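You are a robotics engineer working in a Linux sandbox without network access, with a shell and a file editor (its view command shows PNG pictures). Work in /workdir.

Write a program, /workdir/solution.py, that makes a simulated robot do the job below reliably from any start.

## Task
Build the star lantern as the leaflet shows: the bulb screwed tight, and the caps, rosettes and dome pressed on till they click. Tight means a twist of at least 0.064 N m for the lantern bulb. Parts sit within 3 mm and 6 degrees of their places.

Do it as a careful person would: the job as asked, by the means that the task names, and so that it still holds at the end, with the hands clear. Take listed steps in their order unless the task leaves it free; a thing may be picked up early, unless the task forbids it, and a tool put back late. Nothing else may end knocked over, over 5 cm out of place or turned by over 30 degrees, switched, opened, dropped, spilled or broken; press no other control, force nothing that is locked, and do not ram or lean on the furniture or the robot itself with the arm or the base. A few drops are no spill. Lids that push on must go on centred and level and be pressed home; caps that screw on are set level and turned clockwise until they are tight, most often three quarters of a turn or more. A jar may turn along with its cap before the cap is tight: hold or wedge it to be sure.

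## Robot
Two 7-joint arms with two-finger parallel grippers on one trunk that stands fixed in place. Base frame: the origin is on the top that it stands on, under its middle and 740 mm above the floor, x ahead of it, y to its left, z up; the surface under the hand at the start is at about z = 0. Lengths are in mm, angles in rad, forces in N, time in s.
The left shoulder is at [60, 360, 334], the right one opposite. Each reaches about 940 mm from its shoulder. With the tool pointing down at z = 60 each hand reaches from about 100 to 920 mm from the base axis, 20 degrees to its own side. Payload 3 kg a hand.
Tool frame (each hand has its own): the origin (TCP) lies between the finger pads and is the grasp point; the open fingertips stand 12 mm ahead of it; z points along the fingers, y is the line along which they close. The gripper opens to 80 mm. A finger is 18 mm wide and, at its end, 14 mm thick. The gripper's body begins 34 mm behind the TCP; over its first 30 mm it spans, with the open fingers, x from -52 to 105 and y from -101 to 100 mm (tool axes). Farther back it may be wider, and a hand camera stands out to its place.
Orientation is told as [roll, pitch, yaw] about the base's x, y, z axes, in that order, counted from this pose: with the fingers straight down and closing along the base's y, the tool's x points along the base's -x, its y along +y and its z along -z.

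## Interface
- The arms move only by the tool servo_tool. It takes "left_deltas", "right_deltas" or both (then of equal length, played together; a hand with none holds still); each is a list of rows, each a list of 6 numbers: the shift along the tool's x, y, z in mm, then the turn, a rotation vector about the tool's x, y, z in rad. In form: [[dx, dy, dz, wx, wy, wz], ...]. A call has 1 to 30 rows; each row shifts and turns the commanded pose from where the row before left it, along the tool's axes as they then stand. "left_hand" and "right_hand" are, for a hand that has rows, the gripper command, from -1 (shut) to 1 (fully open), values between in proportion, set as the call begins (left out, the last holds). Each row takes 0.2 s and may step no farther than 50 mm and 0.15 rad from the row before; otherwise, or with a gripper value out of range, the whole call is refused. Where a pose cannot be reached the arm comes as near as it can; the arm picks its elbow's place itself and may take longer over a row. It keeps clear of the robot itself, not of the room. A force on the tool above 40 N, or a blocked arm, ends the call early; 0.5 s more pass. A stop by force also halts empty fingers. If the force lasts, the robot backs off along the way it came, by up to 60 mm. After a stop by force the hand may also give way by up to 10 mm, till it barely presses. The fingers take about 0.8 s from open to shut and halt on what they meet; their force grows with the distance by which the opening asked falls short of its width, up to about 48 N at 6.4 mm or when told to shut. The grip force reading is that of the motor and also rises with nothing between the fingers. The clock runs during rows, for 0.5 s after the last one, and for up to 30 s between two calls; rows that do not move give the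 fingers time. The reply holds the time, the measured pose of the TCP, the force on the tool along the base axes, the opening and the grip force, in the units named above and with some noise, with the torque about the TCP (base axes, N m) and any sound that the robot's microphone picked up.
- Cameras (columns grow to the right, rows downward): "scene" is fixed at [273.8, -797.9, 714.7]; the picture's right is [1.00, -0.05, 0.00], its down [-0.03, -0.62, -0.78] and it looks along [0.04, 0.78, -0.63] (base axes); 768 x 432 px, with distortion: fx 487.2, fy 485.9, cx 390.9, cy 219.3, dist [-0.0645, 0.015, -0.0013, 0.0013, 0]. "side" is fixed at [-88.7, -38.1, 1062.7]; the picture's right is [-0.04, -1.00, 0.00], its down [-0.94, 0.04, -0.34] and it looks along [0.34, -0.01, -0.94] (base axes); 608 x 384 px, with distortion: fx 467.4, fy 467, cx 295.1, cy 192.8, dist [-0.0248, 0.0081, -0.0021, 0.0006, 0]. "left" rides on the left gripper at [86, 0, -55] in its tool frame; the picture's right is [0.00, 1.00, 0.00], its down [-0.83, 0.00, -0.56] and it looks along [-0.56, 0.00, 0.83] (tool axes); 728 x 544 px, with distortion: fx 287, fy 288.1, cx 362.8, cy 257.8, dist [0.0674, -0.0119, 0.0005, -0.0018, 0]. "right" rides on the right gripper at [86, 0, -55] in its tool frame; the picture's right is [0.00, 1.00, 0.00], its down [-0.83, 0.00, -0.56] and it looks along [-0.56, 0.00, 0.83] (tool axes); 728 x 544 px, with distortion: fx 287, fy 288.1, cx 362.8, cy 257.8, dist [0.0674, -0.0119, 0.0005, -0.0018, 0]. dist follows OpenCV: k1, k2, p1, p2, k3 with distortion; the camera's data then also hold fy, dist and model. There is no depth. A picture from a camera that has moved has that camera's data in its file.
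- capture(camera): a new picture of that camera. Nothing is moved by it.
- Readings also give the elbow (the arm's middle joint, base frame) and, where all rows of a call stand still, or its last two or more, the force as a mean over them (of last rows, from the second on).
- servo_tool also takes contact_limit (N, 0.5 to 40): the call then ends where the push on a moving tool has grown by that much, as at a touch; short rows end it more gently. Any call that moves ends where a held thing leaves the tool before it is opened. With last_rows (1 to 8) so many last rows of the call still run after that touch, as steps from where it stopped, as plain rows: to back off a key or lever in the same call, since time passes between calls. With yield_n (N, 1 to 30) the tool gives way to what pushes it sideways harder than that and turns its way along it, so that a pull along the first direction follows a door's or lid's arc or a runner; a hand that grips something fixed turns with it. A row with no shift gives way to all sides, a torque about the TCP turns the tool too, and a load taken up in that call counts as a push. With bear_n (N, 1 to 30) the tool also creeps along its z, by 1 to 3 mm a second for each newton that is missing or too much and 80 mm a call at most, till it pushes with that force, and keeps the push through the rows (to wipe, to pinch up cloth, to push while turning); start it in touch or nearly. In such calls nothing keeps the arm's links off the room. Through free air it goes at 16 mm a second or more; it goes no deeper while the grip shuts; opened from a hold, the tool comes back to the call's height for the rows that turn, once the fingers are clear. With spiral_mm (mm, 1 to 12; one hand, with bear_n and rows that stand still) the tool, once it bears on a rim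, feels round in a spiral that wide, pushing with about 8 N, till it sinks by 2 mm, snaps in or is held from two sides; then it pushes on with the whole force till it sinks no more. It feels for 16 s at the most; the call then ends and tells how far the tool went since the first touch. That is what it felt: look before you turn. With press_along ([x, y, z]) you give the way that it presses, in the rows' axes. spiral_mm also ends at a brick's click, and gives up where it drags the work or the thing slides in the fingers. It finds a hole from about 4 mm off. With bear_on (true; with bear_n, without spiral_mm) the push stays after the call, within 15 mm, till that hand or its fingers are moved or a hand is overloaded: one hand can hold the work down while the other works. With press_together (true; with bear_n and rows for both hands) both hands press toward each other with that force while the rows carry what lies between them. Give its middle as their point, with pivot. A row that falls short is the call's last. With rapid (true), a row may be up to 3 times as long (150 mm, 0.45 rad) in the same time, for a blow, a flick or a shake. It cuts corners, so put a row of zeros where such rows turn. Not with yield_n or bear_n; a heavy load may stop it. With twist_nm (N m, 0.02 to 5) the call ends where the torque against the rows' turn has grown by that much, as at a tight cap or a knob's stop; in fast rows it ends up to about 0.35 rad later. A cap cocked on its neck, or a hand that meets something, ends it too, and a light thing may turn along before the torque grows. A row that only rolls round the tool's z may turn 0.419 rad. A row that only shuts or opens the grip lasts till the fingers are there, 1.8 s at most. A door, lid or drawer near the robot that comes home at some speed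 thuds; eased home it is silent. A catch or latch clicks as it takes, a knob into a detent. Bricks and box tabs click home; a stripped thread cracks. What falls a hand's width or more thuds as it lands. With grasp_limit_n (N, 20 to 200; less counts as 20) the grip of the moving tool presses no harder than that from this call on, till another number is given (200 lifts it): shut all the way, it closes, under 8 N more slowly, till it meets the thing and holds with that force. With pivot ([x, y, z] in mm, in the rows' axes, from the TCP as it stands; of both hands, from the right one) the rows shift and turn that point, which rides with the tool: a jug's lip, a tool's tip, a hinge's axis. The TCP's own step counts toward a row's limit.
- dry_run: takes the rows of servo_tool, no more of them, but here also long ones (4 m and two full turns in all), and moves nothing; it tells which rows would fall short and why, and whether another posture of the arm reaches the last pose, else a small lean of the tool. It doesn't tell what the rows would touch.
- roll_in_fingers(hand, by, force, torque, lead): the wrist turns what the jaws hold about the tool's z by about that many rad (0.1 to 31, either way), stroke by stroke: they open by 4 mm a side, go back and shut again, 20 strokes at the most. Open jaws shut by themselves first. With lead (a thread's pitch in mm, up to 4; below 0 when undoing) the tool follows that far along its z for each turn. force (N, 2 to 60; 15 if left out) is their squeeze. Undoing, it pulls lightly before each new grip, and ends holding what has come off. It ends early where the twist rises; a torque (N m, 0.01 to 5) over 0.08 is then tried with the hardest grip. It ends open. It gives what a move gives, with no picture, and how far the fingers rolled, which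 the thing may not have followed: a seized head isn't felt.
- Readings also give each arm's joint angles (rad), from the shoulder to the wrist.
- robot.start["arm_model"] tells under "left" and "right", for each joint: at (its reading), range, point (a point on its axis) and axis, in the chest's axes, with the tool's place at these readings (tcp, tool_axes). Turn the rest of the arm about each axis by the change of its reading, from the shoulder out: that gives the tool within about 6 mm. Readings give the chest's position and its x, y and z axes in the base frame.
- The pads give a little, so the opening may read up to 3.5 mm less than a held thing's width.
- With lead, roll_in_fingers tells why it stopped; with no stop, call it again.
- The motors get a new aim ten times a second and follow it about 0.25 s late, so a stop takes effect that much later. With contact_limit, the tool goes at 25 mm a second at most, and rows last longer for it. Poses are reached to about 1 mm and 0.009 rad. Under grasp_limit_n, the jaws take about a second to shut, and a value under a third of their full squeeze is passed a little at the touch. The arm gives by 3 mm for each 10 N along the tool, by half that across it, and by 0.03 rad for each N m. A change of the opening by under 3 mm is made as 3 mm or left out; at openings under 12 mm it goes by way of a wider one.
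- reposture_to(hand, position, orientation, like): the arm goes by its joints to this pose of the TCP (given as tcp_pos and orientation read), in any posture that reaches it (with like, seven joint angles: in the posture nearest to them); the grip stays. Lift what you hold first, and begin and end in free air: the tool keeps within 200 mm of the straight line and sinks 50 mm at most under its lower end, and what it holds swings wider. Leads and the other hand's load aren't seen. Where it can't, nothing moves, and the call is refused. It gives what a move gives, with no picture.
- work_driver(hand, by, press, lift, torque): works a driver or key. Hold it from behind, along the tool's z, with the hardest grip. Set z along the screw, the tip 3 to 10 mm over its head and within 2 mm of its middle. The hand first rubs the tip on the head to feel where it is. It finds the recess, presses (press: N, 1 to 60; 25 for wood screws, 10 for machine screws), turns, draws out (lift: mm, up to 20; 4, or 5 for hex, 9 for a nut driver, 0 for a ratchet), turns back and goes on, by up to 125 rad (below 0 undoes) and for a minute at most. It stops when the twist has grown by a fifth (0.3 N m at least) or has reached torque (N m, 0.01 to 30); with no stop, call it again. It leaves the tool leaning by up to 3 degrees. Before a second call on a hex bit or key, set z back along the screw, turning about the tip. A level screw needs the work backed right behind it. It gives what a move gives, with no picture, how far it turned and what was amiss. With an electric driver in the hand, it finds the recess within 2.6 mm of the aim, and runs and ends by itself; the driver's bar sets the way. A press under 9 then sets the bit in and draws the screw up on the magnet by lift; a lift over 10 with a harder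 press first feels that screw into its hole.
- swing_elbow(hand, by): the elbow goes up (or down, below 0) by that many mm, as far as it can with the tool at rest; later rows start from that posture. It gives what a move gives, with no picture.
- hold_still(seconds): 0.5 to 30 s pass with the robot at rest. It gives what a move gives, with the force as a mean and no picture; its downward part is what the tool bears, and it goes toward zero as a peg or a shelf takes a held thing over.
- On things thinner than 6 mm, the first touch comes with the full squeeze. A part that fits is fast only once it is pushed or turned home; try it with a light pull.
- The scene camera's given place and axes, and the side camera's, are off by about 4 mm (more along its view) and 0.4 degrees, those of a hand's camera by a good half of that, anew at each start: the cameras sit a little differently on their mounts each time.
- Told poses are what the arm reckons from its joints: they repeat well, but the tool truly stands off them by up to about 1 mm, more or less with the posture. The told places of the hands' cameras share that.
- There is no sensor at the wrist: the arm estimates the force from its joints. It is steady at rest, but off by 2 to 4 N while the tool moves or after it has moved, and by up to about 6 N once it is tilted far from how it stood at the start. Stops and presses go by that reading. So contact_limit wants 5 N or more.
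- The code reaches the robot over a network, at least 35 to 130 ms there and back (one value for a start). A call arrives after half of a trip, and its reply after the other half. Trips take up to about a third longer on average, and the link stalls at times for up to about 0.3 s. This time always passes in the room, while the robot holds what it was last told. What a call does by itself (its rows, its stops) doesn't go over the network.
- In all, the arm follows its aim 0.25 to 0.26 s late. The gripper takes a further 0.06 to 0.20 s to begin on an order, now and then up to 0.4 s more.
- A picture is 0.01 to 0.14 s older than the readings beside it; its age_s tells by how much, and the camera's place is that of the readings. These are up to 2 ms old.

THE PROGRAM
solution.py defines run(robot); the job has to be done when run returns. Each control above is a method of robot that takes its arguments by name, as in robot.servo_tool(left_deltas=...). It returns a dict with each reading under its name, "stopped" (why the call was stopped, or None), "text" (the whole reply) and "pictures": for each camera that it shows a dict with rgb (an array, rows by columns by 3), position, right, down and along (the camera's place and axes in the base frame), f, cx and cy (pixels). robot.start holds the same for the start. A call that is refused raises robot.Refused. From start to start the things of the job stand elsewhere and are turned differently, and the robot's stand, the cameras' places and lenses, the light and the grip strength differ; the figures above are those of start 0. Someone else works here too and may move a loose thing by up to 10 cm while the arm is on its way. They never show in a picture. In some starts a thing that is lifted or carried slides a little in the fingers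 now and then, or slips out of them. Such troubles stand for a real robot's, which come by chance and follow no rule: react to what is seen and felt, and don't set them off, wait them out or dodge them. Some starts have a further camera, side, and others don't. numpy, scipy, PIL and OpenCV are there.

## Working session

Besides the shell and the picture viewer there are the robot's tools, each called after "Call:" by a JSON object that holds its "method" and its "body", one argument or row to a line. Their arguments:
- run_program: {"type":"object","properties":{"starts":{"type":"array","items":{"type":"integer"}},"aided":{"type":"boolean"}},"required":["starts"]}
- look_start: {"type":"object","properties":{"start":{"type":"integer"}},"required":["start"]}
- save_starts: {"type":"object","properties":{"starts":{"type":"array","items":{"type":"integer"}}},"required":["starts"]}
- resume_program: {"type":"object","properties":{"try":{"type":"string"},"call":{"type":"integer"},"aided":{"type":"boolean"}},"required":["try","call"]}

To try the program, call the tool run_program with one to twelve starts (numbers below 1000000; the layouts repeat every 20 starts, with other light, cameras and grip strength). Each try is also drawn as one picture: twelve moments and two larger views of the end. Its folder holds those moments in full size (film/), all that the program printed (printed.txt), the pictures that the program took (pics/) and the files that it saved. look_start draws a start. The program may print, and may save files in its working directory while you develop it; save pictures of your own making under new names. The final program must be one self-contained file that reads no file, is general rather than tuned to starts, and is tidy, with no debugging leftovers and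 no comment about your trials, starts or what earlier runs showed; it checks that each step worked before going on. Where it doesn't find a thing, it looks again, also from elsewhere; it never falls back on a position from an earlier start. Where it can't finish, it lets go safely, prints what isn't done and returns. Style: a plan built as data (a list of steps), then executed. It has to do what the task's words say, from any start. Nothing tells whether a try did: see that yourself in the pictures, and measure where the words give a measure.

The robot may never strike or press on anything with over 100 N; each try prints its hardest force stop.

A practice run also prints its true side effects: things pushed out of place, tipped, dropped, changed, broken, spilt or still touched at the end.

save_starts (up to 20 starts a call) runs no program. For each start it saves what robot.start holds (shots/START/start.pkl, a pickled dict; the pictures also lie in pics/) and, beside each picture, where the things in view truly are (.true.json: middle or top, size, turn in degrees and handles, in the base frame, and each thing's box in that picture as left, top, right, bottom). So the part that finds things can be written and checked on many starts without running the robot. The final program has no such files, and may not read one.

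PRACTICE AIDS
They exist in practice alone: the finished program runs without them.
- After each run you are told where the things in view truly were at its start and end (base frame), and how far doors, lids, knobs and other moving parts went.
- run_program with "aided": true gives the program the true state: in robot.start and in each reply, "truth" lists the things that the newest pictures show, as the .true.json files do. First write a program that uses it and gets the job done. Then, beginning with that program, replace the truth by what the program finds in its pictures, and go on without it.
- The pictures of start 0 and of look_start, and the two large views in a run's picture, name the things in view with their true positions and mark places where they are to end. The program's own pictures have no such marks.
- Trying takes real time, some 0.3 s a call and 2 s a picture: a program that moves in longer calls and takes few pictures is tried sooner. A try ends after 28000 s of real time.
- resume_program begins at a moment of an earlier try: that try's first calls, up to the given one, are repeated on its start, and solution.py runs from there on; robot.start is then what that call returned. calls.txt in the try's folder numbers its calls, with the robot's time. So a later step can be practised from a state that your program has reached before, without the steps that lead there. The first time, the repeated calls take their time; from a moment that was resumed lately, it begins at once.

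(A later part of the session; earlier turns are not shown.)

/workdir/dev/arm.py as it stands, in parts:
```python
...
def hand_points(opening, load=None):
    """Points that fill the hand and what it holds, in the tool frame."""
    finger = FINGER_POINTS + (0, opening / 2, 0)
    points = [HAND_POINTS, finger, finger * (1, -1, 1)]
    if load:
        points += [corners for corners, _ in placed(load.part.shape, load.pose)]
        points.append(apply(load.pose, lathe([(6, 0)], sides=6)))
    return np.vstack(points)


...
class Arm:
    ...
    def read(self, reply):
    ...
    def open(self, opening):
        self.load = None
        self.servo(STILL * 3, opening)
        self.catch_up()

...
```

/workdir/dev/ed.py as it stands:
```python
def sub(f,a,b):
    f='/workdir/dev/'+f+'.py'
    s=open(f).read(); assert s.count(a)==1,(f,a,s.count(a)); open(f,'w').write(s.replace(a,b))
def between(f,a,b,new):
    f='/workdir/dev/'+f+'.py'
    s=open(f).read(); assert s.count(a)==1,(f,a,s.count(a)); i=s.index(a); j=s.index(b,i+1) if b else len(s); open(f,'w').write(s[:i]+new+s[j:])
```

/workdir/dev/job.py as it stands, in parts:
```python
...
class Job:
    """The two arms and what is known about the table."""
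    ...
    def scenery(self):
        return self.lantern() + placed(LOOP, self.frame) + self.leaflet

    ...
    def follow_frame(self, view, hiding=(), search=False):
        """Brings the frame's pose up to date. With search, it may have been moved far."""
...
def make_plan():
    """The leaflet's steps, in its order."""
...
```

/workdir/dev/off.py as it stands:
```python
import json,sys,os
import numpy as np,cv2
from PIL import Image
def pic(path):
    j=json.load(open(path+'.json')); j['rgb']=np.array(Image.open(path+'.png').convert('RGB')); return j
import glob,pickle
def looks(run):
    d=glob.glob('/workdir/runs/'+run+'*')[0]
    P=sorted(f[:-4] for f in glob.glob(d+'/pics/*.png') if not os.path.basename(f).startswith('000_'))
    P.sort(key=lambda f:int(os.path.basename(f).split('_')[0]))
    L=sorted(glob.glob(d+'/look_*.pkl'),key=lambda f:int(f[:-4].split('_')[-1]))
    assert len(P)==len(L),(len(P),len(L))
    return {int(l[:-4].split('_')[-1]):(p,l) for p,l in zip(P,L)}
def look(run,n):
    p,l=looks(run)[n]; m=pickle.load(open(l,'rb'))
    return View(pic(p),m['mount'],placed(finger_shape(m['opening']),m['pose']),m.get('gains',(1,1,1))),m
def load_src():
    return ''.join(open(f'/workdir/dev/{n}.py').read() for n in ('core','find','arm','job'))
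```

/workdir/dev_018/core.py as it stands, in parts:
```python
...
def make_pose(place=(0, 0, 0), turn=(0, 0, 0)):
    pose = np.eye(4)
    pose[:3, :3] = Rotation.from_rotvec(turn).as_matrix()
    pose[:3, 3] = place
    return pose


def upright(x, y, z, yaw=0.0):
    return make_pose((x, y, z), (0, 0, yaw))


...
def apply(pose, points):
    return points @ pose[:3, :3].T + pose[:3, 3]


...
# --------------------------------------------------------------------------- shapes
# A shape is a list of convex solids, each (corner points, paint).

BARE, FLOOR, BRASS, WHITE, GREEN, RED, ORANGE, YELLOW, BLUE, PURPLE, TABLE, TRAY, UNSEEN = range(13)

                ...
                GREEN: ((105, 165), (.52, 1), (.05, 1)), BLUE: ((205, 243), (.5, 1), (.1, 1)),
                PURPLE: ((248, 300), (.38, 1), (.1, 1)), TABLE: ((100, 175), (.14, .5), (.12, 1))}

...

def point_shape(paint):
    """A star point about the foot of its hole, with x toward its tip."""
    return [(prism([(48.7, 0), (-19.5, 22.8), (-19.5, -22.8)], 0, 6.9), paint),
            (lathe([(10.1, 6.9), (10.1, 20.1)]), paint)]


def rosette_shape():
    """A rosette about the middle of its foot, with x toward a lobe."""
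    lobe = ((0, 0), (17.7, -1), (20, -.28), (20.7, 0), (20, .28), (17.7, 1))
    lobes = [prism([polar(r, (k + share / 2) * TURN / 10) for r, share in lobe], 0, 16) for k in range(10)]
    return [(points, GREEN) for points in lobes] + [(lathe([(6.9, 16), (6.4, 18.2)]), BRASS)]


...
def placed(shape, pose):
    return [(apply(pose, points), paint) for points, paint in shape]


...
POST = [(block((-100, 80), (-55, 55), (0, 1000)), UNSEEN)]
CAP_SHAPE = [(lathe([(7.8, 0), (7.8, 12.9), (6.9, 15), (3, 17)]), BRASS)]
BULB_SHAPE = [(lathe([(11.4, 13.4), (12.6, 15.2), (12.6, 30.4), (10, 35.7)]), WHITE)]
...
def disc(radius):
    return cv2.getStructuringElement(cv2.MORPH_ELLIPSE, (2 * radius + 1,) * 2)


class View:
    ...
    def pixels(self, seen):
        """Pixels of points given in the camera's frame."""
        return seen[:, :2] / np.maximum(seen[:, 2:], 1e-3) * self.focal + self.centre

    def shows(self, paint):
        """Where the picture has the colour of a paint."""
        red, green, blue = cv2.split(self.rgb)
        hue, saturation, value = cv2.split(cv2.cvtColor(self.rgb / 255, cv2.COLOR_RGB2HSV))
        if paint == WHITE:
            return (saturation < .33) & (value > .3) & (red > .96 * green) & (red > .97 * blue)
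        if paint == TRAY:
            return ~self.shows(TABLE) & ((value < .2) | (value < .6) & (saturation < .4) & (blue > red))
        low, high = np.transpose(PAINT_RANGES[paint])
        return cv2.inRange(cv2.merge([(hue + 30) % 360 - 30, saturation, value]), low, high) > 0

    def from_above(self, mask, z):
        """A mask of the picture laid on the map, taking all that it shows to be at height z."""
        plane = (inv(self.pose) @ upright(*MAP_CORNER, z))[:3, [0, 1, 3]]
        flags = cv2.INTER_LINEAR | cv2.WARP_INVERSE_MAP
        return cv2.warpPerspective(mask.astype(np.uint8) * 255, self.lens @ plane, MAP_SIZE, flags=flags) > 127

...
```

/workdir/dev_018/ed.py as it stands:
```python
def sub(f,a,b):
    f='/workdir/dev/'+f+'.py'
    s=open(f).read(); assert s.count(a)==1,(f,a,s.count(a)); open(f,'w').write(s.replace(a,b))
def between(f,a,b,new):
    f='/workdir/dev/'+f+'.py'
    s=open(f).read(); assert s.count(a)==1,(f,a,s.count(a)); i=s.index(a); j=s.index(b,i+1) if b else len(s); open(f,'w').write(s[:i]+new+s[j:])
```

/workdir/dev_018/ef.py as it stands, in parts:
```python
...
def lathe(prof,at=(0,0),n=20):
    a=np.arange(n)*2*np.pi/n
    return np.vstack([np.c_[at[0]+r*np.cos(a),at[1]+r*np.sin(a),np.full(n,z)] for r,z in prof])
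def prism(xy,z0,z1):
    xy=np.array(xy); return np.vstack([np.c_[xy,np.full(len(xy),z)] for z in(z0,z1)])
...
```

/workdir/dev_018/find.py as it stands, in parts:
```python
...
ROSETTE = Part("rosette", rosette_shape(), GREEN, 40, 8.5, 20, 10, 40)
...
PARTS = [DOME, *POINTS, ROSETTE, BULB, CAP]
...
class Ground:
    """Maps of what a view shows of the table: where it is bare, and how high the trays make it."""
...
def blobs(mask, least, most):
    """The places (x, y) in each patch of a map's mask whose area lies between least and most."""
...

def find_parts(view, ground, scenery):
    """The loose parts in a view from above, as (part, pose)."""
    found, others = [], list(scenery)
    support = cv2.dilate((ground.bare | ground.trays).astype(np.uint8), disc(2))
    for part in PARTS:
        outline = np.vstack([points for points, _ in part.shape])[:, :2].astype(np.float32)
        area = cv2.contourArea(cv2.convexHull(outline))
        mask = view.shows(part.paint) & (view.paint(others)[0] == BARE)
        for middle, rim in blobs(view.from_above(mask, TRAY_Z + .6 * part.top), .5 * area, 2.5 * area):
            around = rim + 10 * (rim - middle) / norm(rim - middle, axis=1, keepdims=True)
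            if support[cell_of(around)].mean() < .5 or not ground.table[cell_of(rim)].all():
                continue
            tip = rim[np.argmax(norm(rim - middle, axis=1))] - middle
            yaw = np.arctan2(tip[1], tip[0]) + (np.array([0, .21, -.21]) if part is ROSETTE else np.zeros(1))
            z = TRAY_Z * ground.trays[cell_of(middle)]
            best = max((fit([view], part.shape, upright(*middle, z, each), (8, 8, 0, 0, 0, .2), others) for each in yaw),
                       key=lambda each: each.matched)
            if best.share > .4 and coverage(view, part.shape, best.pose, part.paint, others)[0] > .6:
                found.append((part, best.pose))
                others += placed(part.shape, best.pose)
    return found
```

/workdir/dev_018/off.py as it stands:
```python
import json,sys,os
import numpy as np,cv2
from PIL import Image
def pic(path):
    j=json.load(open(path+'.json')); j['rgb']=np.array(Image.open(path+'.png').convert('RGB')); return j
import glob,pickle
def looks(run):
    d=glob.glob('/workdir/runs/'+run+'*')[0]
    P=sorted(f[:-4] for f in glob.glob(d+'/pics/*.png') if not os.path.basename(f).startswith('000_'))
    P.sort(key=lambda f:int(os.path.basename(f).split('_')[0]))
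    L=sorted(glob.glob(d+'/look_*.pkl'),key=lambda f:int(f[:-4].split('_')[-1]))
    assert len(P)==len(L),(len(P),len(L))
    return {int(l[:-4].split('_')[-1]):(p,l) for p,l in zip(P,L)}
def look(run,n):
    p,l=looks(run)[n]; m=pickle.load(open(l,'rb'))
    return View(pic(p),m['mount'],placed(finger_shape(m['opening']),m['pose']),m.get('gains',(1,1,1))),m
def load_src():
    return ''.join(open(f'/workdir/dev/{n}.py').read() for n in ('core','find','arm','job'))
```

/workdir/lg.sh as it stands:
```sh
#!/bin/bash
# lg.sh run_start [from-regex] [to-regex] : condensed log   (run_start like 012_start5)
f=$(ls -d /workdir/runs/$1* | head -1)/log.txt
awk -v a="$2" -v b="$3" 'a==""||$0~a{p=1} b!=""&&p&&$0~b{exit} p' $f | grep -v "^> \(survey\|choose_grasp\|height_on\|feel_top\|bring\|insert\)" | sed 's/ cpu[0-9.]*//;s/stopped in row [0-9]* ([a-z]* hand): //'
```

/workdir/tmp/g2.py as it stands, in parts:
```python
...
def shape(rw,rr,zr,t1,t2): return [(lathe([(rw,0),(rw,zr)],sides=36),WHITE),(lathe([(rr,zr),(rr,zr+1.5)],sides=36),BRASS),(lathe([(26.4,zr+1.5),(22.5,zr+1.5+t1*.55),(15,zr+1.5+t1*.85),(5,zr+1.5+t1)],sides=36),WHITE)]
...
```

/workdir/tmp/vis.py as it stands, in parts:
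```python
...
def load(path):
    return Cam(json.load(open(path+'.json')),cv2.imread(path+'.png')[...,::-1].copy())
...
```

```bash
cd /workdir && ./lg.sh 019_start0 "carry_out yellow" "carry_out cap" | grep -v "fit_frame" | sed 's/#[0-9]* //' | cut -c1-170 | awk '/^\? dry/{d++; if(d>6) next} {print}' | uniq -c | sed -n '1,22p'; echo ...;  ./lg.sh 019_start0 "carry_out yellow" "carry_out cap" | grep -v "fit_frame\|^? dry\|choose_grasp None" | cut -c1-170 | tail -32
```

```text
      1 > carry_out yellow point
      1 . 451.2 l [419.9 280.8 300.4 0. 0.6] w80.0 g0.0 F[-2.7 0.2 1.2] 
      1 < survey True yel(187,399)
      3 ? dry left hand would fall short: row 8, 9, 10 (row 8: the arm would meet the robot's body; short by 8.0 mm and 0.0 rad; no clear posture reaches 
      1 ? dry left hand would fall short: row 8, 9, 10 (row 8: the arm would meet the robot's body; short by 9.0 mm and 0.0 rad; no clear posture reaches 
      1 ? dry left hand would fall short: row 8, 9, 10 (row 8: the arm would meet the robot's body; short by 16.0 mm and 0.0 rad; no clear posture reaches
      1 ? dry left hand would fall short: row 9, 10, 11 (row 9: the arm would meet the robot's body; short by 19.0 mm and 0.0 rad; no clear posture reache
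      5 < choose_grasp None
      1 . 461.6 l [419.9 280.6 300.3 0. 0.6] w80.0 g0.1 F[-2.7 0.2 1.] 
      1 . 463.7 l [419.8 280.5 359.7 0. 0.6] w80.0 g0.1 F[-1.1 1.3 1.2] 
      1 . 465.4 l [419.9 279.3 300.2 0. 0.6] w80.0 g0.2 F[-2.6 3.4 0.5] 
      1 < survey True yel(187,399)
      5 < choose_grasp None
      1 . 476.0 l [419.9 279.4 300.3 0. 0.6] w80.0 g0.1 F[-2.4 3.3 0.5] 
      1 . 478.1 l [420.1 279.7 360.1 0. 0.6] w80.0 g0.0 F[-0.4 0.1 0.1] 
      1 . 479.7 l [419.3 279.7 299.7 0. 0.6] w80.0 g0.0 F[-0.9 0.3 0.7] 
      1 < survey True dom(402,169) yel(187,399)
      5 < choose_grasp None
      1 . 490.3 l [419.3 279.7 299.8 0. 0.6] w80.0 g0.0 F[-0.8 0.5 0.8] 
      1 . 492.3 l [419.5 280.1 360.2 0. 0.6] w80.0 g0.0 F[-2.3 1.3 0.2] 
      1 . 494.0 l [420. 280.1 299.7 0. 0.6] w80.0 g0.1 F[-1.1 2.5 -0.4] 
      1 < survey True dom(401,169) yel(186,400)
...
< survey True dom(402,169) yel(187,400)
. #681 548.0 l [419.6 280.3 300.1 0. 0.6] w80.0 g0.1 F[-1. 1.4 1.6] 
. #682 550.0 l [420. 280.3 360. 0. 0.6] w80.0 g0.0 F[-2. 0.6 0.6] 
. #683 551.7 l [419.9 279.9 300.1 0. 0.6] w80.0 g0.0 F[-2.3 1. -0.6] 
< survey True dom(402,169) yel(187,400)
. #745 562.4 l [419.8 279.9 300.2 -0. 0.6] w80.0 g0.1 F[-2.4 0.9 -0.7] 
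. #746 564.4 l [420. 279.8 360. 0. 0.6] w80.0 g0.0 F[0.6 2.2 1.7] 
. #747 566.1 l [419.9 279.7 299.9 0. 0.6] w80.0 g0.0 F[-1.9 1.2 1.1] 
< survey True dom(402,169) yel(187,400)
. #809 576.6 l [419.9 279.7 300. 0. 0.6] w80.0 g0.1 F[-2. 1.1 0.9] 
. #810 578.6 l [419.9 279.8 360.4 0. 0.6] w80.0 g0.0 F[-2.7 -0.8 0.3] 
. #811 580.3 l [420.2 280.1 299.8 0. 0.6] w80.0 g0.0 F[-1.5 0.7 1.1] 
< survey True dom(402,169) yel(187,400)
< choose_grasp [186.83 399.59 27.22 0.24 0.84]
> pick yellow point
. #825 587.2 l [191.5 400.5 105.5 0.24 0.84] w31.0 g0.1 F[-2.3 2.7 0.7] 
~ #826 look_again [187.39 399.26 4.83 0. 0. -94.87] d[0.29 0.58 0.83 0. 0. -0.79] n39 s0.62
. #827 588.9 l [187.6 399.9 82.7 0.23 0.84] w31.0 g0.0 F[-2.6 1.9 1.4] 
. #828 591.2 l [187.1 399.1 45.4 0.23 0.84] w31.0 g0.0 F[-2.9 1.5 1.4] 
~ #829 look_again [187.56 398.62 7.01 0. -0. -94.41] d[0.63 0.22 2.18 0. 0. 0.46] n112 s0.96
. #830 592.5 l [187.1 399.1 45.4 0.24 0.84] w31.0 g0.1 F[-3.7 0.6 2.] 
. #831 594.7 l [187. 398.3 30.2 0.24 0.84] w31.0 g0.0 F[-1.9 1.2 3.4] 
. #832 597.3 l [187.1 398.2 30.2 0.24 0.84] w18.4 g28.5 F[-2. 1.4 3.7] 
REF 833
. #834 598.7 l [187.1 398.7 47.8 0.24 0.84] w18.4 g28.0 F[-3.9 1.3 0.6] 
< bring False
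> set_down
. #836 601.0 l [319.9 530.1 89.9 0.58 0.83] w18.4 g28.5 F[-4.6 2.8 0.6] 
. #837 603.4 l [319.7 529.1 49.5 0.58 0.83] w18.4 g28.1 F[-2.5 1.2 0.5] 
. #838 607.1 l [320.2 529.1 26. 0.58 0.83] w18.4 g28.6 F[-2. 1.9 1.6] TOUCH
. #839 608.5 l [320.2 529.2 26. 0.58 0.83] w31.4 g0.3 F[-2.2 1.9 0.9] 
. #840 609.8 l [319.8 529.2 45. 0.58 0.83] w31.4 g0.1 F[-3.7 1.5 0.1] 
```

```bash
cd /workdir
python3 - <<'E'
import json,glob,numpy as np
for s in range(20):
    T={}
    for f in glob.glob(f'/workdir/shots/{s}/pics/*.true.json'):
        for t in json.load(open(f))['things']: T[(t['name'],tuple(t['centre']))]=t
    L=[];R=[]
    for t in T.values():
        c=np.array(t['centre'][:2]); 
        if 'point' in t['name']:
            c=c-14.4*np.array([np.cos(np.radians(t['yaw'])),np.sin(np.radians(t['yaw']))]); L.append(np.hypot(*(c-(60,360))))
        if 'cap' in t['name']: R.append(np.hypot(*(c-(60,-360))))
    print(s,np.sort(L)[:2].round(),np.sort(R)[:2].round(),end=' | ')
E
echo; ./lg.sh 019_start19 "carry_out red" "carry_out blue" | grep -v "fit_frame\|^? dry" | cut -c1-150 | sed -n '14,34p'; grep -B8 "met something" runs/019_start17/log.txt | cut -c1-150 | head -12
```

```text
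0 [133. 157.] [139. 177.] | 1 [199. 200.] [178. 182.] | 2 [167. 176.] [160. 199.] | 3 [172. 180.] [155. 164.] | 4 [183. 196.] [175. 197.] | 5 [177. 189.] [152. 186.] | 6 [177. 189.] [166. 186.] | 7 [175. 209.] [162. 193.] | 8 [159. 210.] [184. 201.] | 9 [201. 215.] [158. 187.] | 10 [192. 199.] [165. 183.] | 11 [151. 195.] [151. 152.] | 12 [178. 211.] [163. 191.] | 13 [176. 212.] [157. 181.] | 14 [170. 176.] [207. 237.] | 15 [154. 188.] [158. 167.] | 16 [167. 187.] [185. 224.] | 17 [201. 205.] [154. 184.] | 18 [176. 210.] [158. 187.] | 19 [171. 247.] [226. 243.] | 
< survey True dom(295,388) red(379,383) yel(238,531) blu(403,486) ora(218,422) pur(321,511) ros(404,-85) ros(334,-87) ros(406,-155) ros(332,-158) cap(
< choose_grasp [378.63 383.14 24.5 -0.97 -0.]
> pick red point
. #78 201.9 l [406.5 341. 105.3 -0.97 -0.] w31.2 g0.1 F[-0.5 -0.6 0.] 
~ #79 look_again [379. 383.2 6.28 -0. 0. -93.27] d[-0.08 0.36 2.28 -0. -0. -1.44] n91 s0.95
. #80 203.8 l [378.2 383.4 80.8 -1. -0.] w31.2 g0.1 F[-0.3 -0.2 0.2] 
. #81 206.0 l [378.7 382.9 44.4 -1. -0.] w31.2 g0.1 F[0.3 -0.5 -0.7] 
~ #82 look_again [379.43 383.2 4.47 -0. -0. -93.39] d[-0.02 0.43 -1.81 -0. -0. -0.12] n152 s0.86
. #83 207.1 l [379.4 383.7 44.2 -1. -0.] w31.2 g0.0 F[-0.8 -0.1 -0.1] 
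. #84 209.5 l [379.5 383.1 25. -1. -0.] w31.2 g0.1 F[-0.6 0.6 0.6] 
. #85 212.0 l [379.4 383.1 25. -1. -0.] w18.6 g31.9 F[-0.6 0.7 0.6] 
REF 86
. #87 213.3 l [379.7 383.2 42.4 -1. -0.] w18.3 g30.4 F[-0.2 -0.4 -1.] 
. #89 216.9 l [352.9 110.2 87.2 0.61 -0.] w18.3 g31.0 F[-0.6 -0.1 -1.7] 
. #90 218.2 l [353.1 110. 74. 0.61 -0.] w18.3 g31.3 F[-0.1 -0.7 0.] 
< bring True
T 91 red star point [-0.44 -0.04 6.47] 3 -1.0 -1.0
INJECT [1.83 0.72]
. #92 219.3 l [354.1 110.5 74. 0.61 -0.] w18.3 g31.0 F[-0.8 0.3 -0.9] 
. #93 223.9 l [354. 110. 40.1 0.61 0.] w18.3 g31.1 F[-1.2 0. -1.7] TOUCH
> settle red point
> pick dome
. #163 333.2 l [366.2 213.8 104.8 -0.5 -0.] w66.0 g0.1 F[0.1 -1.2 1.] 
~ #164 look_again [321.35 239.63 5.21 0. 0. 43.04] d[0.83 1.93 1.21 0. 0. -0.] n122 s0.95
. #165 334.7 l [348.6 227. 79.3 -0.5 -0.] w66.0 g0.0 F[-1.6 -1. -0.3] 
. #166 337.6 l [321.7 240.2 78. -0.5 -0.] w66.0 g0.0 F[0. 0.2 -1.4] 
~ #167 look_again [321.32 239.63 5.19 0. 0. 43.04] d[-0.02 0.02 -0.02 0. 0. -0.] n182 s0.66
. #168 338.7 l [321.7 240.2 78. -0.5 -0.] w66.0 g0.0 F[0. 0.3 -1.4] 
. #169 341.8 l [321.9 240.2 71.6 -0.5 -0.] w66.0 g0.0 F[-1.1 -0.5 0.3] 
! SETBACK pick the fingers met something beside the dome
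```

```bash
cd /workdir && grep -n "#169\|#170\|#171" runs/019_start17/log.txt | cut -c1-400; grep -B14 "met something" runs/019_start17/log.txt | cut -c1-250 | head -6;  sed -n '166,171p' runs/019_start17/calls.txt | cut -c1-400
```

```text
197:. #169 341.8 l [321.9 240.2 71.6 -0.5 -0.] w66.0 g0.0 F[-1.1 -0.5 0.3] 
199:. #170 343.2 l [321.9 240.3 71.6 -0.5 -0.01] w77.0 g0.0 F[-1.2 -0.2 1.1] 
200:. #171 345.1 l [353.5 225.1 131.4 -0.5 0.] w77.0 g0.1 F[-2. 0.5 -0.9] 
> choose_grasp orange point orange point
< choose_grasp None cpu0.0
> choose_grasp orange point
< choose_grasp [244.08 268.88 27. -0.57 0.38] cpu0.0
> choose_grasp dome
< choose_grasp [322.06 237.65 48.3 -0.51 -0.] cpu0.0
166 337.6 s servo_tool
167 337.6 s capture
168 338.7 s servo_tool
169 341.8 s servo_tool
170 343.2 s servo_tool
171 345.1 s servo_tool
```

```bash
cd /workdir && cat > tmp/drops.py <<'E'
exec(open('/workdir/dev/off.py').read()); exec(load_src())
BY={p.name:p for p in PARTS}; PLAN={s.name:s for s in make_plan()}
def drops():
    for f in sorted(glob.glob('/workdir/runs/019_*/drop_*.pkl')):
        d=pickle.load(open(f,'rb')); d['run']=f.split('/')[-2]; d['id']=d['run'][9:]+'.'+f[-5]; yield d
def crop(v,c,h=55,s=2):
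    u=v.pixels(apply(inv(v.pose),np.array([c],float)))[0]
    return cv2.resize(cv2.getRectSubPix(v.rgb.astype(np.uint8),(2*h,2*h),tuple(map(float,u))),None,fx=s,fy=s,interpolation=cv2.INTER_CUBIC)
def sheet(ims,cols,f='/workdir/tmp/v.png'):
    while len(ims)%cols: ims.append(ims[0]*0)
    cv2.imwrite(f,np.vstack([np.hstack(ims[k:k+cols]) for k in range(0,len(ims),cols)])[...,::-1])
E
cat > tmp/t10.py <<'E'
exec(open('/workdir/tmp/drops.py').read())
ims=[]
for d in drops():
    c=d['truth']['centre'] if d['truth'] else [*d['at'][:2],25]
    print(d['id'],d['part'][:3],len(d['close']),end='; ')
    v,_=look(d['run'],(d['close'] or d['looks'])[0]); im=crop(v,c,*((45,2) if d['part']=='cap' else (90,1)))
    cv2.putText(im,d['id']+(' %d'%d['truth']['tilt'] if d['truth'] else ''),(3,14),0,.5,(255,0,0),2); ims.append(im)
sheet(ims,8)
E
python3 tmp/t10.py
```

```text
0.0 cap 3; 0.1 cap 2; 0.2 cap 3; 0.3 cap 3; 0.4 ros 3; 0.5 ros 3; 0.6 ros 3; 0.7 dom 3; 15.0 pur 3; 15.2 yel 3; 15.3 dom 3; 15.4 cap 3; 15.5 cap 3; 15.6 cap 3; 17.0 pur 3; 17.2 yel 3; 17.3 dom 3; 17.4 cap 3; 17.5 cap 3; 17.6 cap 3; 18.0 cap 3; 18.1 cap 3; 18.2 cap 3; 18.3 cap 3; 18.4 ros 3; 18.5 ros 3; 18.6 ros 3; 19.0 pur 3; 19.1 ora 3; 19.2 yel 3; 19.4 cap 3; 19.5 cap 3; 19.6 cap 3; 4.0 cap 3; 4.1 cap 3; 4.2 cap 3; 4.3 cap 3; 4.5 ros 3; 4.6 ros 3; 4.7 dom 3; 
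```

View /workdir/tmp/v.png

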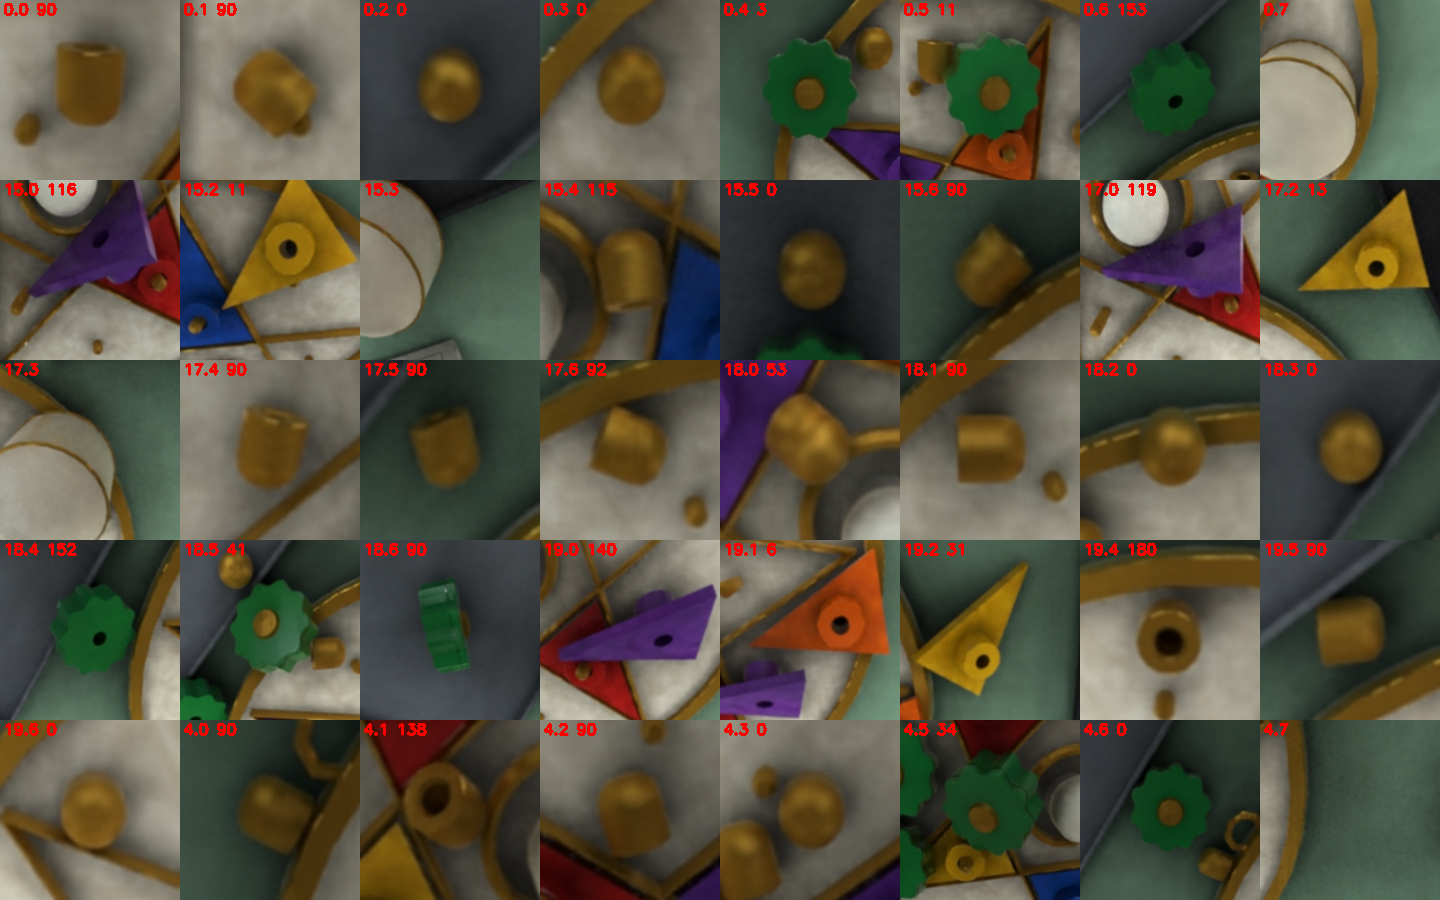

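```bash
cd /workdir && cat >> dev/find.py <<'E'


def unexplained(view, paint, known):
    """For each pixel: 1 if it shows the paint and nothing known does so there, -1 if it shows another, else 0."""
    canvas, shown = view.paint(known)[0], view.shows(paint)
    alike = [other for other in np.unique(canvas) if other != BARE and shown[canvas == other].mean() > .4]
    explained = cv2.dilate(np.isin(canvas, alike).astype(np.uint8), disc(1)) > 0
    return np.where(shown, ~explained, -1) * (canvas != UNSEEN)


def find_strays(view, ground, part, known):
    """Places on the table where a view shows the part's colour unaccounted for."""
    patches = view.from_above(unexplained(view, part.paint, known) > 0, 20) & ground.table
    return [middle for middle, _ in blobs(patches, .25 * footprint(part), 4 * footprint(part))]


def search_pose(views, part, spot, known):
    """The pose, however tipped, in which a part near the spot best covers its colour in the views, or None."""
    gains = [{paint: unexplained(view, paint, known) for paint in {paint for _, paint in part.shape}} for view in views]
    corners = np.vstack([points for points, _ in part.shape])
    ends = np.cumsum([len(points) for points, _ in part.shape])
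    solids = [(slice(end - len(points), end), paint) for end, (points, paint) in zip(ends, part.shape)]
    middle, cameras = upright(0, 0, -part.top / 2), [inv(view.pose) for view in views]
    rng = np.random.default_rng(0)

    def cover(pose):
        gained = area = 0
        for view, camera, gain in zip(views, cameras, gains):
            seen = camera @ pose @ middle
            pixels = view.pixels(apply(seen, corners)).clip(0, np.subtract(view.valid.shape[::-1], 1))
            pixels = pixels.round().astype(np.int32)
            left, top, width, height = cv2.boundingRect(pixels)
            canvas, pixels = np.zeros((height, width), np.uint8), pixels - np.int32([left, top])
            for points, paint in solids[::1 if seen[:3, 2] @ seen[:3, 3] < 0 else -1]:
                cv2.fillConvexPoly(canvas, cv2.convexHull(pixels[points]), paint)
            gained += sum(gain[paint][top:top + height, left:left + width][canvas == paint].sum() for paint in gain)
            area += cv2.countNonZero(canvas)
        return gained, area

    def climb(pose, shift, tries):
        score = cover(pose)[0]
        for step in rng.normal(size=(tries, 6)) * rng.uniform(size=(tries, 1)) * shift:
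            moved = pose @ make_pose(step[:3], step[3:] * 2 / part.width)
            score, pose = max((score, pose), (cover(moved)[0], moved), key=lambda tried: tried[0])
        return score, pose

    poses = [make_pose((*spot, 20), turn) for turn in Rotation.random(128, rng).as_rotvec()]
    for shift, tries in ((8, 20), (5, 25), (3, 35), (2, 60), (1.5, 90), (1, 120), (.7, 150)):
        ranked = sorted((climb(pose, shift, tries) for pose in poses), key=lambda tried: -tried[0])
        poses = [pose for _, pose in ranked[:len(ranked) // 2]]
    gained, area = cover(poses[0])
    SHARE[:] = [gained / area]
    return poses[0] @ middle if gained > .25 * area else None
SHARE=[0]
E
python3 - <<'E'
exec(open('/workdir/dev/ed.py').read())
sub('find','''        outline = np.vstack([points for points, _ in part.shape])[:, :2].astype(np.float32)
        area = cv2.contourArea(cv2.convexHull(outline))
        mask = view.shows(part.paint) & (view.paint(others)[0] == BARE)
''','''        mask, area = view.shows(part.paint) & (view.paint(others)[0] == BARE), footprint(part)
''')
sub('find','''def find_parts(view''','''def footprint(part):
    return cv2.contourArea(cv2.convexHull(np.vstack([points[:, :2] for points, _ in part.shape]).astype(np.float32)))


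def find_parts(view''')
E
cat >> tmp/drops.py <<'E'
def setup(d,earlier=()):
    j=Job.__new__(Job); j.frame=d['frame']; j.done=[PLAN[n] for n in d['done']]; j.leaflet=d['leaflet']; j.loose=[(BY[n],T) for n,T in d['loose']]
    j.loose+=[(p,T) for p,T in earlier if T is not None and all(norm(T[:2,3]-U[:2,3])>15 for _,U in j.loose)]; j.failed_grasps=[]
    v,_=look(d['run'],d['looks'][0]); j.follow_frame(v); j.ground=Ground(v,j.scenery()); return j,v
def draw(v,shape,pose,c,h,s):
    im=crop(v,c,h,s); u=v.pixels(apply(inv(v.pose),np.array([c],float)))[0]
    for pts,_ in shape:
        p=(v.pixels(apply(inv(v.pose)@pose,pts))-u+h)*s-.5
        cv2.polylines(im,[cv2.convexHull(p.round().astype(np.int32))],True,(0,255,255),1)
    return im
E
cat > tmp/t11.py <<'E'
exec(open('/workdir/tmp/drops.py').read())
import time
ims=[];res={};earlier=[];run=None
for d in drops():
    if d['run']!=run: earlier=[]; run=d['run']
    j,v=setup(d,earlier); part=BY[d['part']]
    spots=sorted(find_strays(v,j.ground,part,j.solids()),key=lambda s:norm(s-d['at'][:2]))
    t=d['truth']; c=np.array(t['centre'] if t else [*d['at'][:2],25]); n=len(spots); which=0
    if not spots:
        v2,_=look(d['run'],d['looks'][1]); spots=sorted(find_strays(v2,Ground(v2,j.scenery()),part,j.solids()),key=lambda s:norm(s-d['at'][:2])); n='2nd %d'%len(spots)
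    spot=spots[0] if spots else c[:2]
    views=[look(d['run'],k)[0] for k in d['close']]; j.follow_frame(views[0])
    t0=time.time(); T=search_pose(views,part,spot,j.solids()); earlier.append((part,T)); res[d['id']]=T
    s=f"{d['id']} {part.name[:3]} n{n} off{norm(spot-c[:2]):.0f} s{SHARE[0]:.2f} {time.time()-t0:.0f}s"
    if T is not None:
        cc=apply(T,np.array([[14.6*(part.turns==1),0,10 if part is ROSETTE else part.top/2]]))[0]
        s+=f" e{(cc-c).round(1)} tilt {np.degrees(np.arccos(T[2,2].clip(-1,1))):.0f}/{t and t['tilt']}"
        ims.append(draw(views[0],part.shape,T,cc,*((45,2) if d['part']=='cap' else (90,1)))); cv2.putText(ims[-1],d['id'],(3,14),0,.5,(255,0,0),2)
    print(' '.join(s.split()),flush=True)
pickle.dump(res,open('/workdir/tmp/strays.pkl','wb')); sheet(ims,8)
E
timeout 570 python3 tmp/t11.py
```

```text
0.0 cap n1 off3 s0.86 1s e[-0.1 -0.4 -0.8] tilt 86/90
0.1 cap n1 off2 s0.83 1s e[-0.1 0.4 -0.3] tilt 91/90
0.2 cap n1 off3 s0.81 1s e[-0.3 -0.6 -1.8] tilt 2/0
0.3 cap n1 off1 s0.87 1s e[-0.2 -0.4 -2. ] tilt 4/0
0.4 ros n1 off8 s0.79 2s e[-0.1 0.2 0.1] tilt 3/3
0.5 ros n1 off12 s0.75 2s e[-0.8 0.8 -0.8] tilt 3/11
0.6 ros n1 off1 s0.94 2s e[ 0.3 0.3 -0.9] tilt 153/153
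0.7 dom n3 off366 s0.00 1s
15.0 pur n1 off5 s0.71 1s e[-0.3 -0.7 -4.8] tilt 108/116
15.2 yel n1 off9 s0.79 1s e[ 0.3 0.3 -15.3] tilt 175/11
15.3 dom n3 off38 s0.82 3s e[-16.3 -31.8 8.4] tilt 15/None
15.4 cap n1 off2 s0.71 1s e[-0.6 0.2 0.8] tilt 107/115
15.5 cap n1 off2 s0.86 1s e[-0.2 0.8 -1.1] tilt 4/0
15.6 cap n1 off3 s0.86 1s e[0.1 0.5 1.8] tilt 89/90
17.0 pur n1 off2 s0.74 1s e[ 1. -1.5 -9.6] tilt 114/119
17.2 yel n1 off17 s0.91 1s e[ 1.8 -0.6 1.2] tilt 20/13
17.3 dom n2 off351 s0.00 1s
17.4 cap n1 off2 s0.85 1s e[ 0.1 0.4 -1. ] tilt 90/90
17.5 cap n2 off5 s0.89 1s e[ 0.4 -0.7 -0.2] tilt 90/90
17.6 cap n1 off1 s0.87 1s e[-0.2 0.1 -1.1] tilt 87/92
18.0 cap n1 off3 s0.55 1s e[-1.5 -0.5 -2. ] tilt 73/53
18.1 cap n1 off1 s0.88 1s e[-0.3 0.1 -0.4] tilt 89/90
18.2 cap n2nd 0 off0 s0.34 1s e[-0.4 0.1 -1.5] tilt 3/0
18.3 cap n1 off2 s0.86 1s e[-0.3 0.4 -1.6] tilt 3/0
18.4 ros n1 off2 s0.95 2s e[-1.3 1.3 -0.4] tilt 150/152
18.5 ros n1 off4 s0.42 2s e[-1.1 0.3 -2.1] tilt 40/41
18.6 ros n1 off1 s0.57 2s e[-0.7 -0.4 -2.2] tilt 93/90
19.0 pur n1 off7 s0.92 1s e[-0.6 -0.4 -2.9] tilt 137/140
19.1 ora n1 off14 s0.93 1s e[ 0.7 1.4 -14.5] tilt 173/6
19.2 yel n1 off12 s0.93 1s e[-0.8 0.6 0.2] tilt 33/31
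19.4 cap n1 off4 s0.76 1s e[ 0.7 0.8 -0.8] tilt 176/180
19.5 cap n1 off8 s0.86 1s e[-0.2 0.4 -0.3] tilt 88/90
19.6 cap n1 off2 s0.79 1s e[ 0.1 1.2 -0.8] tilt 2/0
4.0 cap n1 off3 s0.89 1s e[-0.4 1.5 0.9] tilt 100/90
4.1 cap n1 off1 s0.66 1s e[ 0. -0.2 -0.1] tilt 87/138
4.2 cap n1 off3 s0.93 1s e[-0.1 1.1 -0.7] tilt 96/90
4.3 cap n1 off3 s0.88 1s e[ 0. 0.9 -1.8] tilt 5/0
4.5 ros n2 off21 s0.62 2s e[-0. -0. -1.8] tilt 36/34
4.6 ros n2 off2 s0.87 2s e[-0.5 -0. 0.7] tilt 1/0
4.7 dom n3 off91 s0.17 2s
```

```bash
cd /workdir && cat > tmp/t12.py <<'E'
exec(open('/workdir/tmp/drops.py').read())
ims=[]
for d in drops():
    if d['part']!='dome': continue
    j,v=setup(d); c=[*d['at'][:2],25]
    for v,h in ((v,90),(look(d['run'],d['close'][0])[0],180)):
        ims.append(crop(v,c,h,150/h)); u=unexplained(v,WHITE,j.solids()); v.rgb=np.dstack([(u+1)*127.]*3); ims.append(crop(v,c,h,150/h))
sheet(ims,4)
E
python3 tmp/t12.py
```

```text
(no output)
```

View /workdir/tmp/v.png

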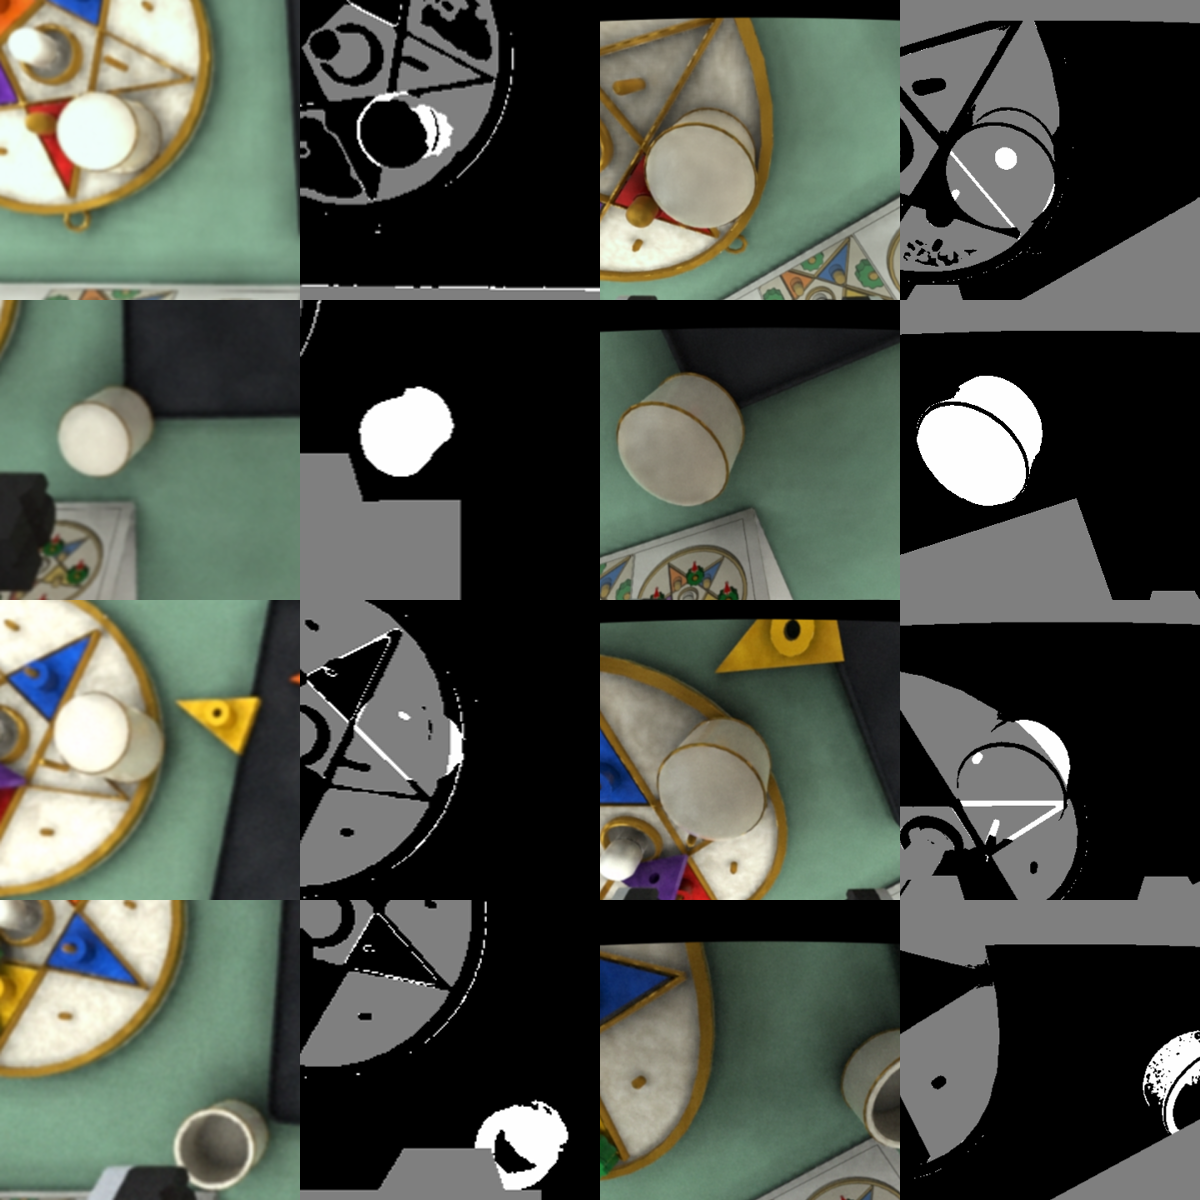

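```bash
cd /workdir && python3 - <<'E'
exec(open('/workdir/dev/ed.py').read())
sub('core','PURPLE, TABLE, TRAY, UNSEEN = range(13)','PURPLE, HOLE, TABLE, TRAY, UNSEEN = range(14)')
sub('core','''TABLE: ((100, 175), (.14, .5), (.12, 1))}''','''TABLE: ((100, 175), (.14, .5), (.12, 1)),
                HOLE: ((-30, 330), (0, 1), (0, .14))}''')
sub('core','''# A shape is a list of convex solids, each (corner points, paint).''','''# A shape is a list of convex solids, each (corner points, paint). Those of a part go from its foot up.''')
sub('core','''def point_shape(paint):''','''def hole(z):
    return lathe([(3.3, z)], sides=8), HOLE


def point_shape(paint):''')
sub('core','''    return [(prism([(48.7, 0), (-19.5, 22.8), (-19.5, -22.8)], 0, 6.9), paint),
            (lathe([(10.1, 6.9), (10.1, 20.1)]), paint)]''','''    return [hole(0), (prism([(48.7, 0), (-19.5, 22.8), (-19.5, -22.8)], 0, 6.9), paint),
            (lathe([(10.1, 6.9), (10.1, 20.1)]), paint), hole(20.1)]''')
sub('core','''    return [(points, GREEN) for points in lobes] + [(lathe([(6.9, 16), (6.4, 18.2)]), BRASS)]''','''    return [hole(0), *((points, GREEN) for points in lobes), (lathe([(6.9, 16), (6.4, 18.2)]), BRASS)]''')
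sub('core','CAP_SHAPE = [(lathe','CAP_SHAPE = [hole(0), (lathe')
sub('core','''            return (saturation < .33) & (value > .3) & (red > .96 * green) & (red > .97 * blue)''','''            return (saturation < .33) & (value > .3) & ((red > .96 * green) & (red > .97 * blue) | (red > 215))''')
sub('find','''        poses = [pose for _, pose in ranked[:len(ranked) // 2]]
''','''        poses = [pose for _, pose in ranked[:len(ranked) // 2]]
        poses += [poses[0] @ make_pose((0, 0, -share * part.top), (np.pi, 0, 0)) for share in (0, .65)]
''')
sub('arm','''        points += [corners for corners, _ in placed(load.part.shape, load.pose)]
        points.append(apply(load.pose, lathe([(6, 0)], sides=6)))
''','''        points += [corners for corners, _ in placed([hole(0)] + load.part.shape, load.pose)]
''')
E
timeout 570 python3 tmp/t11.py | grep -v "cap.*tilt \([0-9]\|8[5-9]\|9[0-6]\)/\(0\|9.\)$"
```

```text
0.4 ros n1 off8 s0.80 3s e[-0. 0.3 -0.2] tilt 3/3
0.5 ros n1 off12 s0.76 3s e[-0.7 0.6 -1.5] tilt 4/11
0.6 ros n1 off1 s0.96 3s e[ 0.1 0.6 -1.6] tilt 155/153
0.7 dom n4 off28 s0.06 4s
15.0 pur n1 off5 s0.71 2s e[ 0.1 -0.4 -6.4] tilt 110/116
15.2 yel n1 off9 s0.79 2s e[-1. -0.2 -2.3] tilt 12/11
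15.3 dom n3 off38 s0.82 3s e[-16.2 -31.5 8.8] tilt 16/None
15.4 cap n1 off2 s0.74 1s e[-0.3 0.2 -1.9] tilt 32/115
15.6 cap n1 off3 s0.87 1s e[-0.1 0.5 1.4] tilt 83/90
17.0 pur n1 off2 s0.73 2s e[ 0.9 -1. -4.7] tilt 113/119
17.2 yel n1 off17 s0.96 2s e[ 1.1 -0.2 0.6] tilt 14/13
17.3 dom n2 off351 s0.00 2s
17.6 cap n3 off1 s0.84 2s e[-0.2 -0.4 -0.2] tilt 78/92
18.0 cap n3 off3 s0.55 2s e[-1.4 -0.2 -2.4] tilt 70/53
18.2 cap n3 off315 s0.16 1s
18.4 ros n1 off2 s0.95 3s e[-1.2 1.1 -0.5] tilt 151/152
18.5 ros n1 off4 s0.42 3s e[-1.2 0.3 -2.6] tilt 40/41
18.6 ros n1 off1 s0.56 3s e[-0.8 -0.3 -1.8] tilt 91/90
19.0 pur n1 off7 s0.89 2s e[-0.4 -0. -2.1] tilt 137/140
19.1 ora n1 off14 s0.92 2s e[ 0. 0.4 -1.6] tilt 6/6
19.2 yel n1 off12 s0.92 2s e[-0.6 0.2 0.1] tilt 32/31
19.4 cap n2 off4 s0.76 1s e[0.4 0.7 3.2] tilt 4/180
19.5 cap n2 off8 s0.86 1s e[-0.1 0.5 -0.7] tilt 81/90
4.0 cap n3 off3 s0.81 1s e[-1.1 3.5 4. ] tilt 41/90
4.1 cap n3 off1 s0.65 1s e[ 0.2 0.7 -2.3] tilt 140/138
4.5 ros n2 off21 s0.62 3s e[ 0.1 0.2 -2.4] tilt 35/34
4.6 ros n2 off2 s0.86 3s e[-0.4 -0.1 1.2] tilt 3/0
4.7 dom n3 off91 s0.14 3s
```

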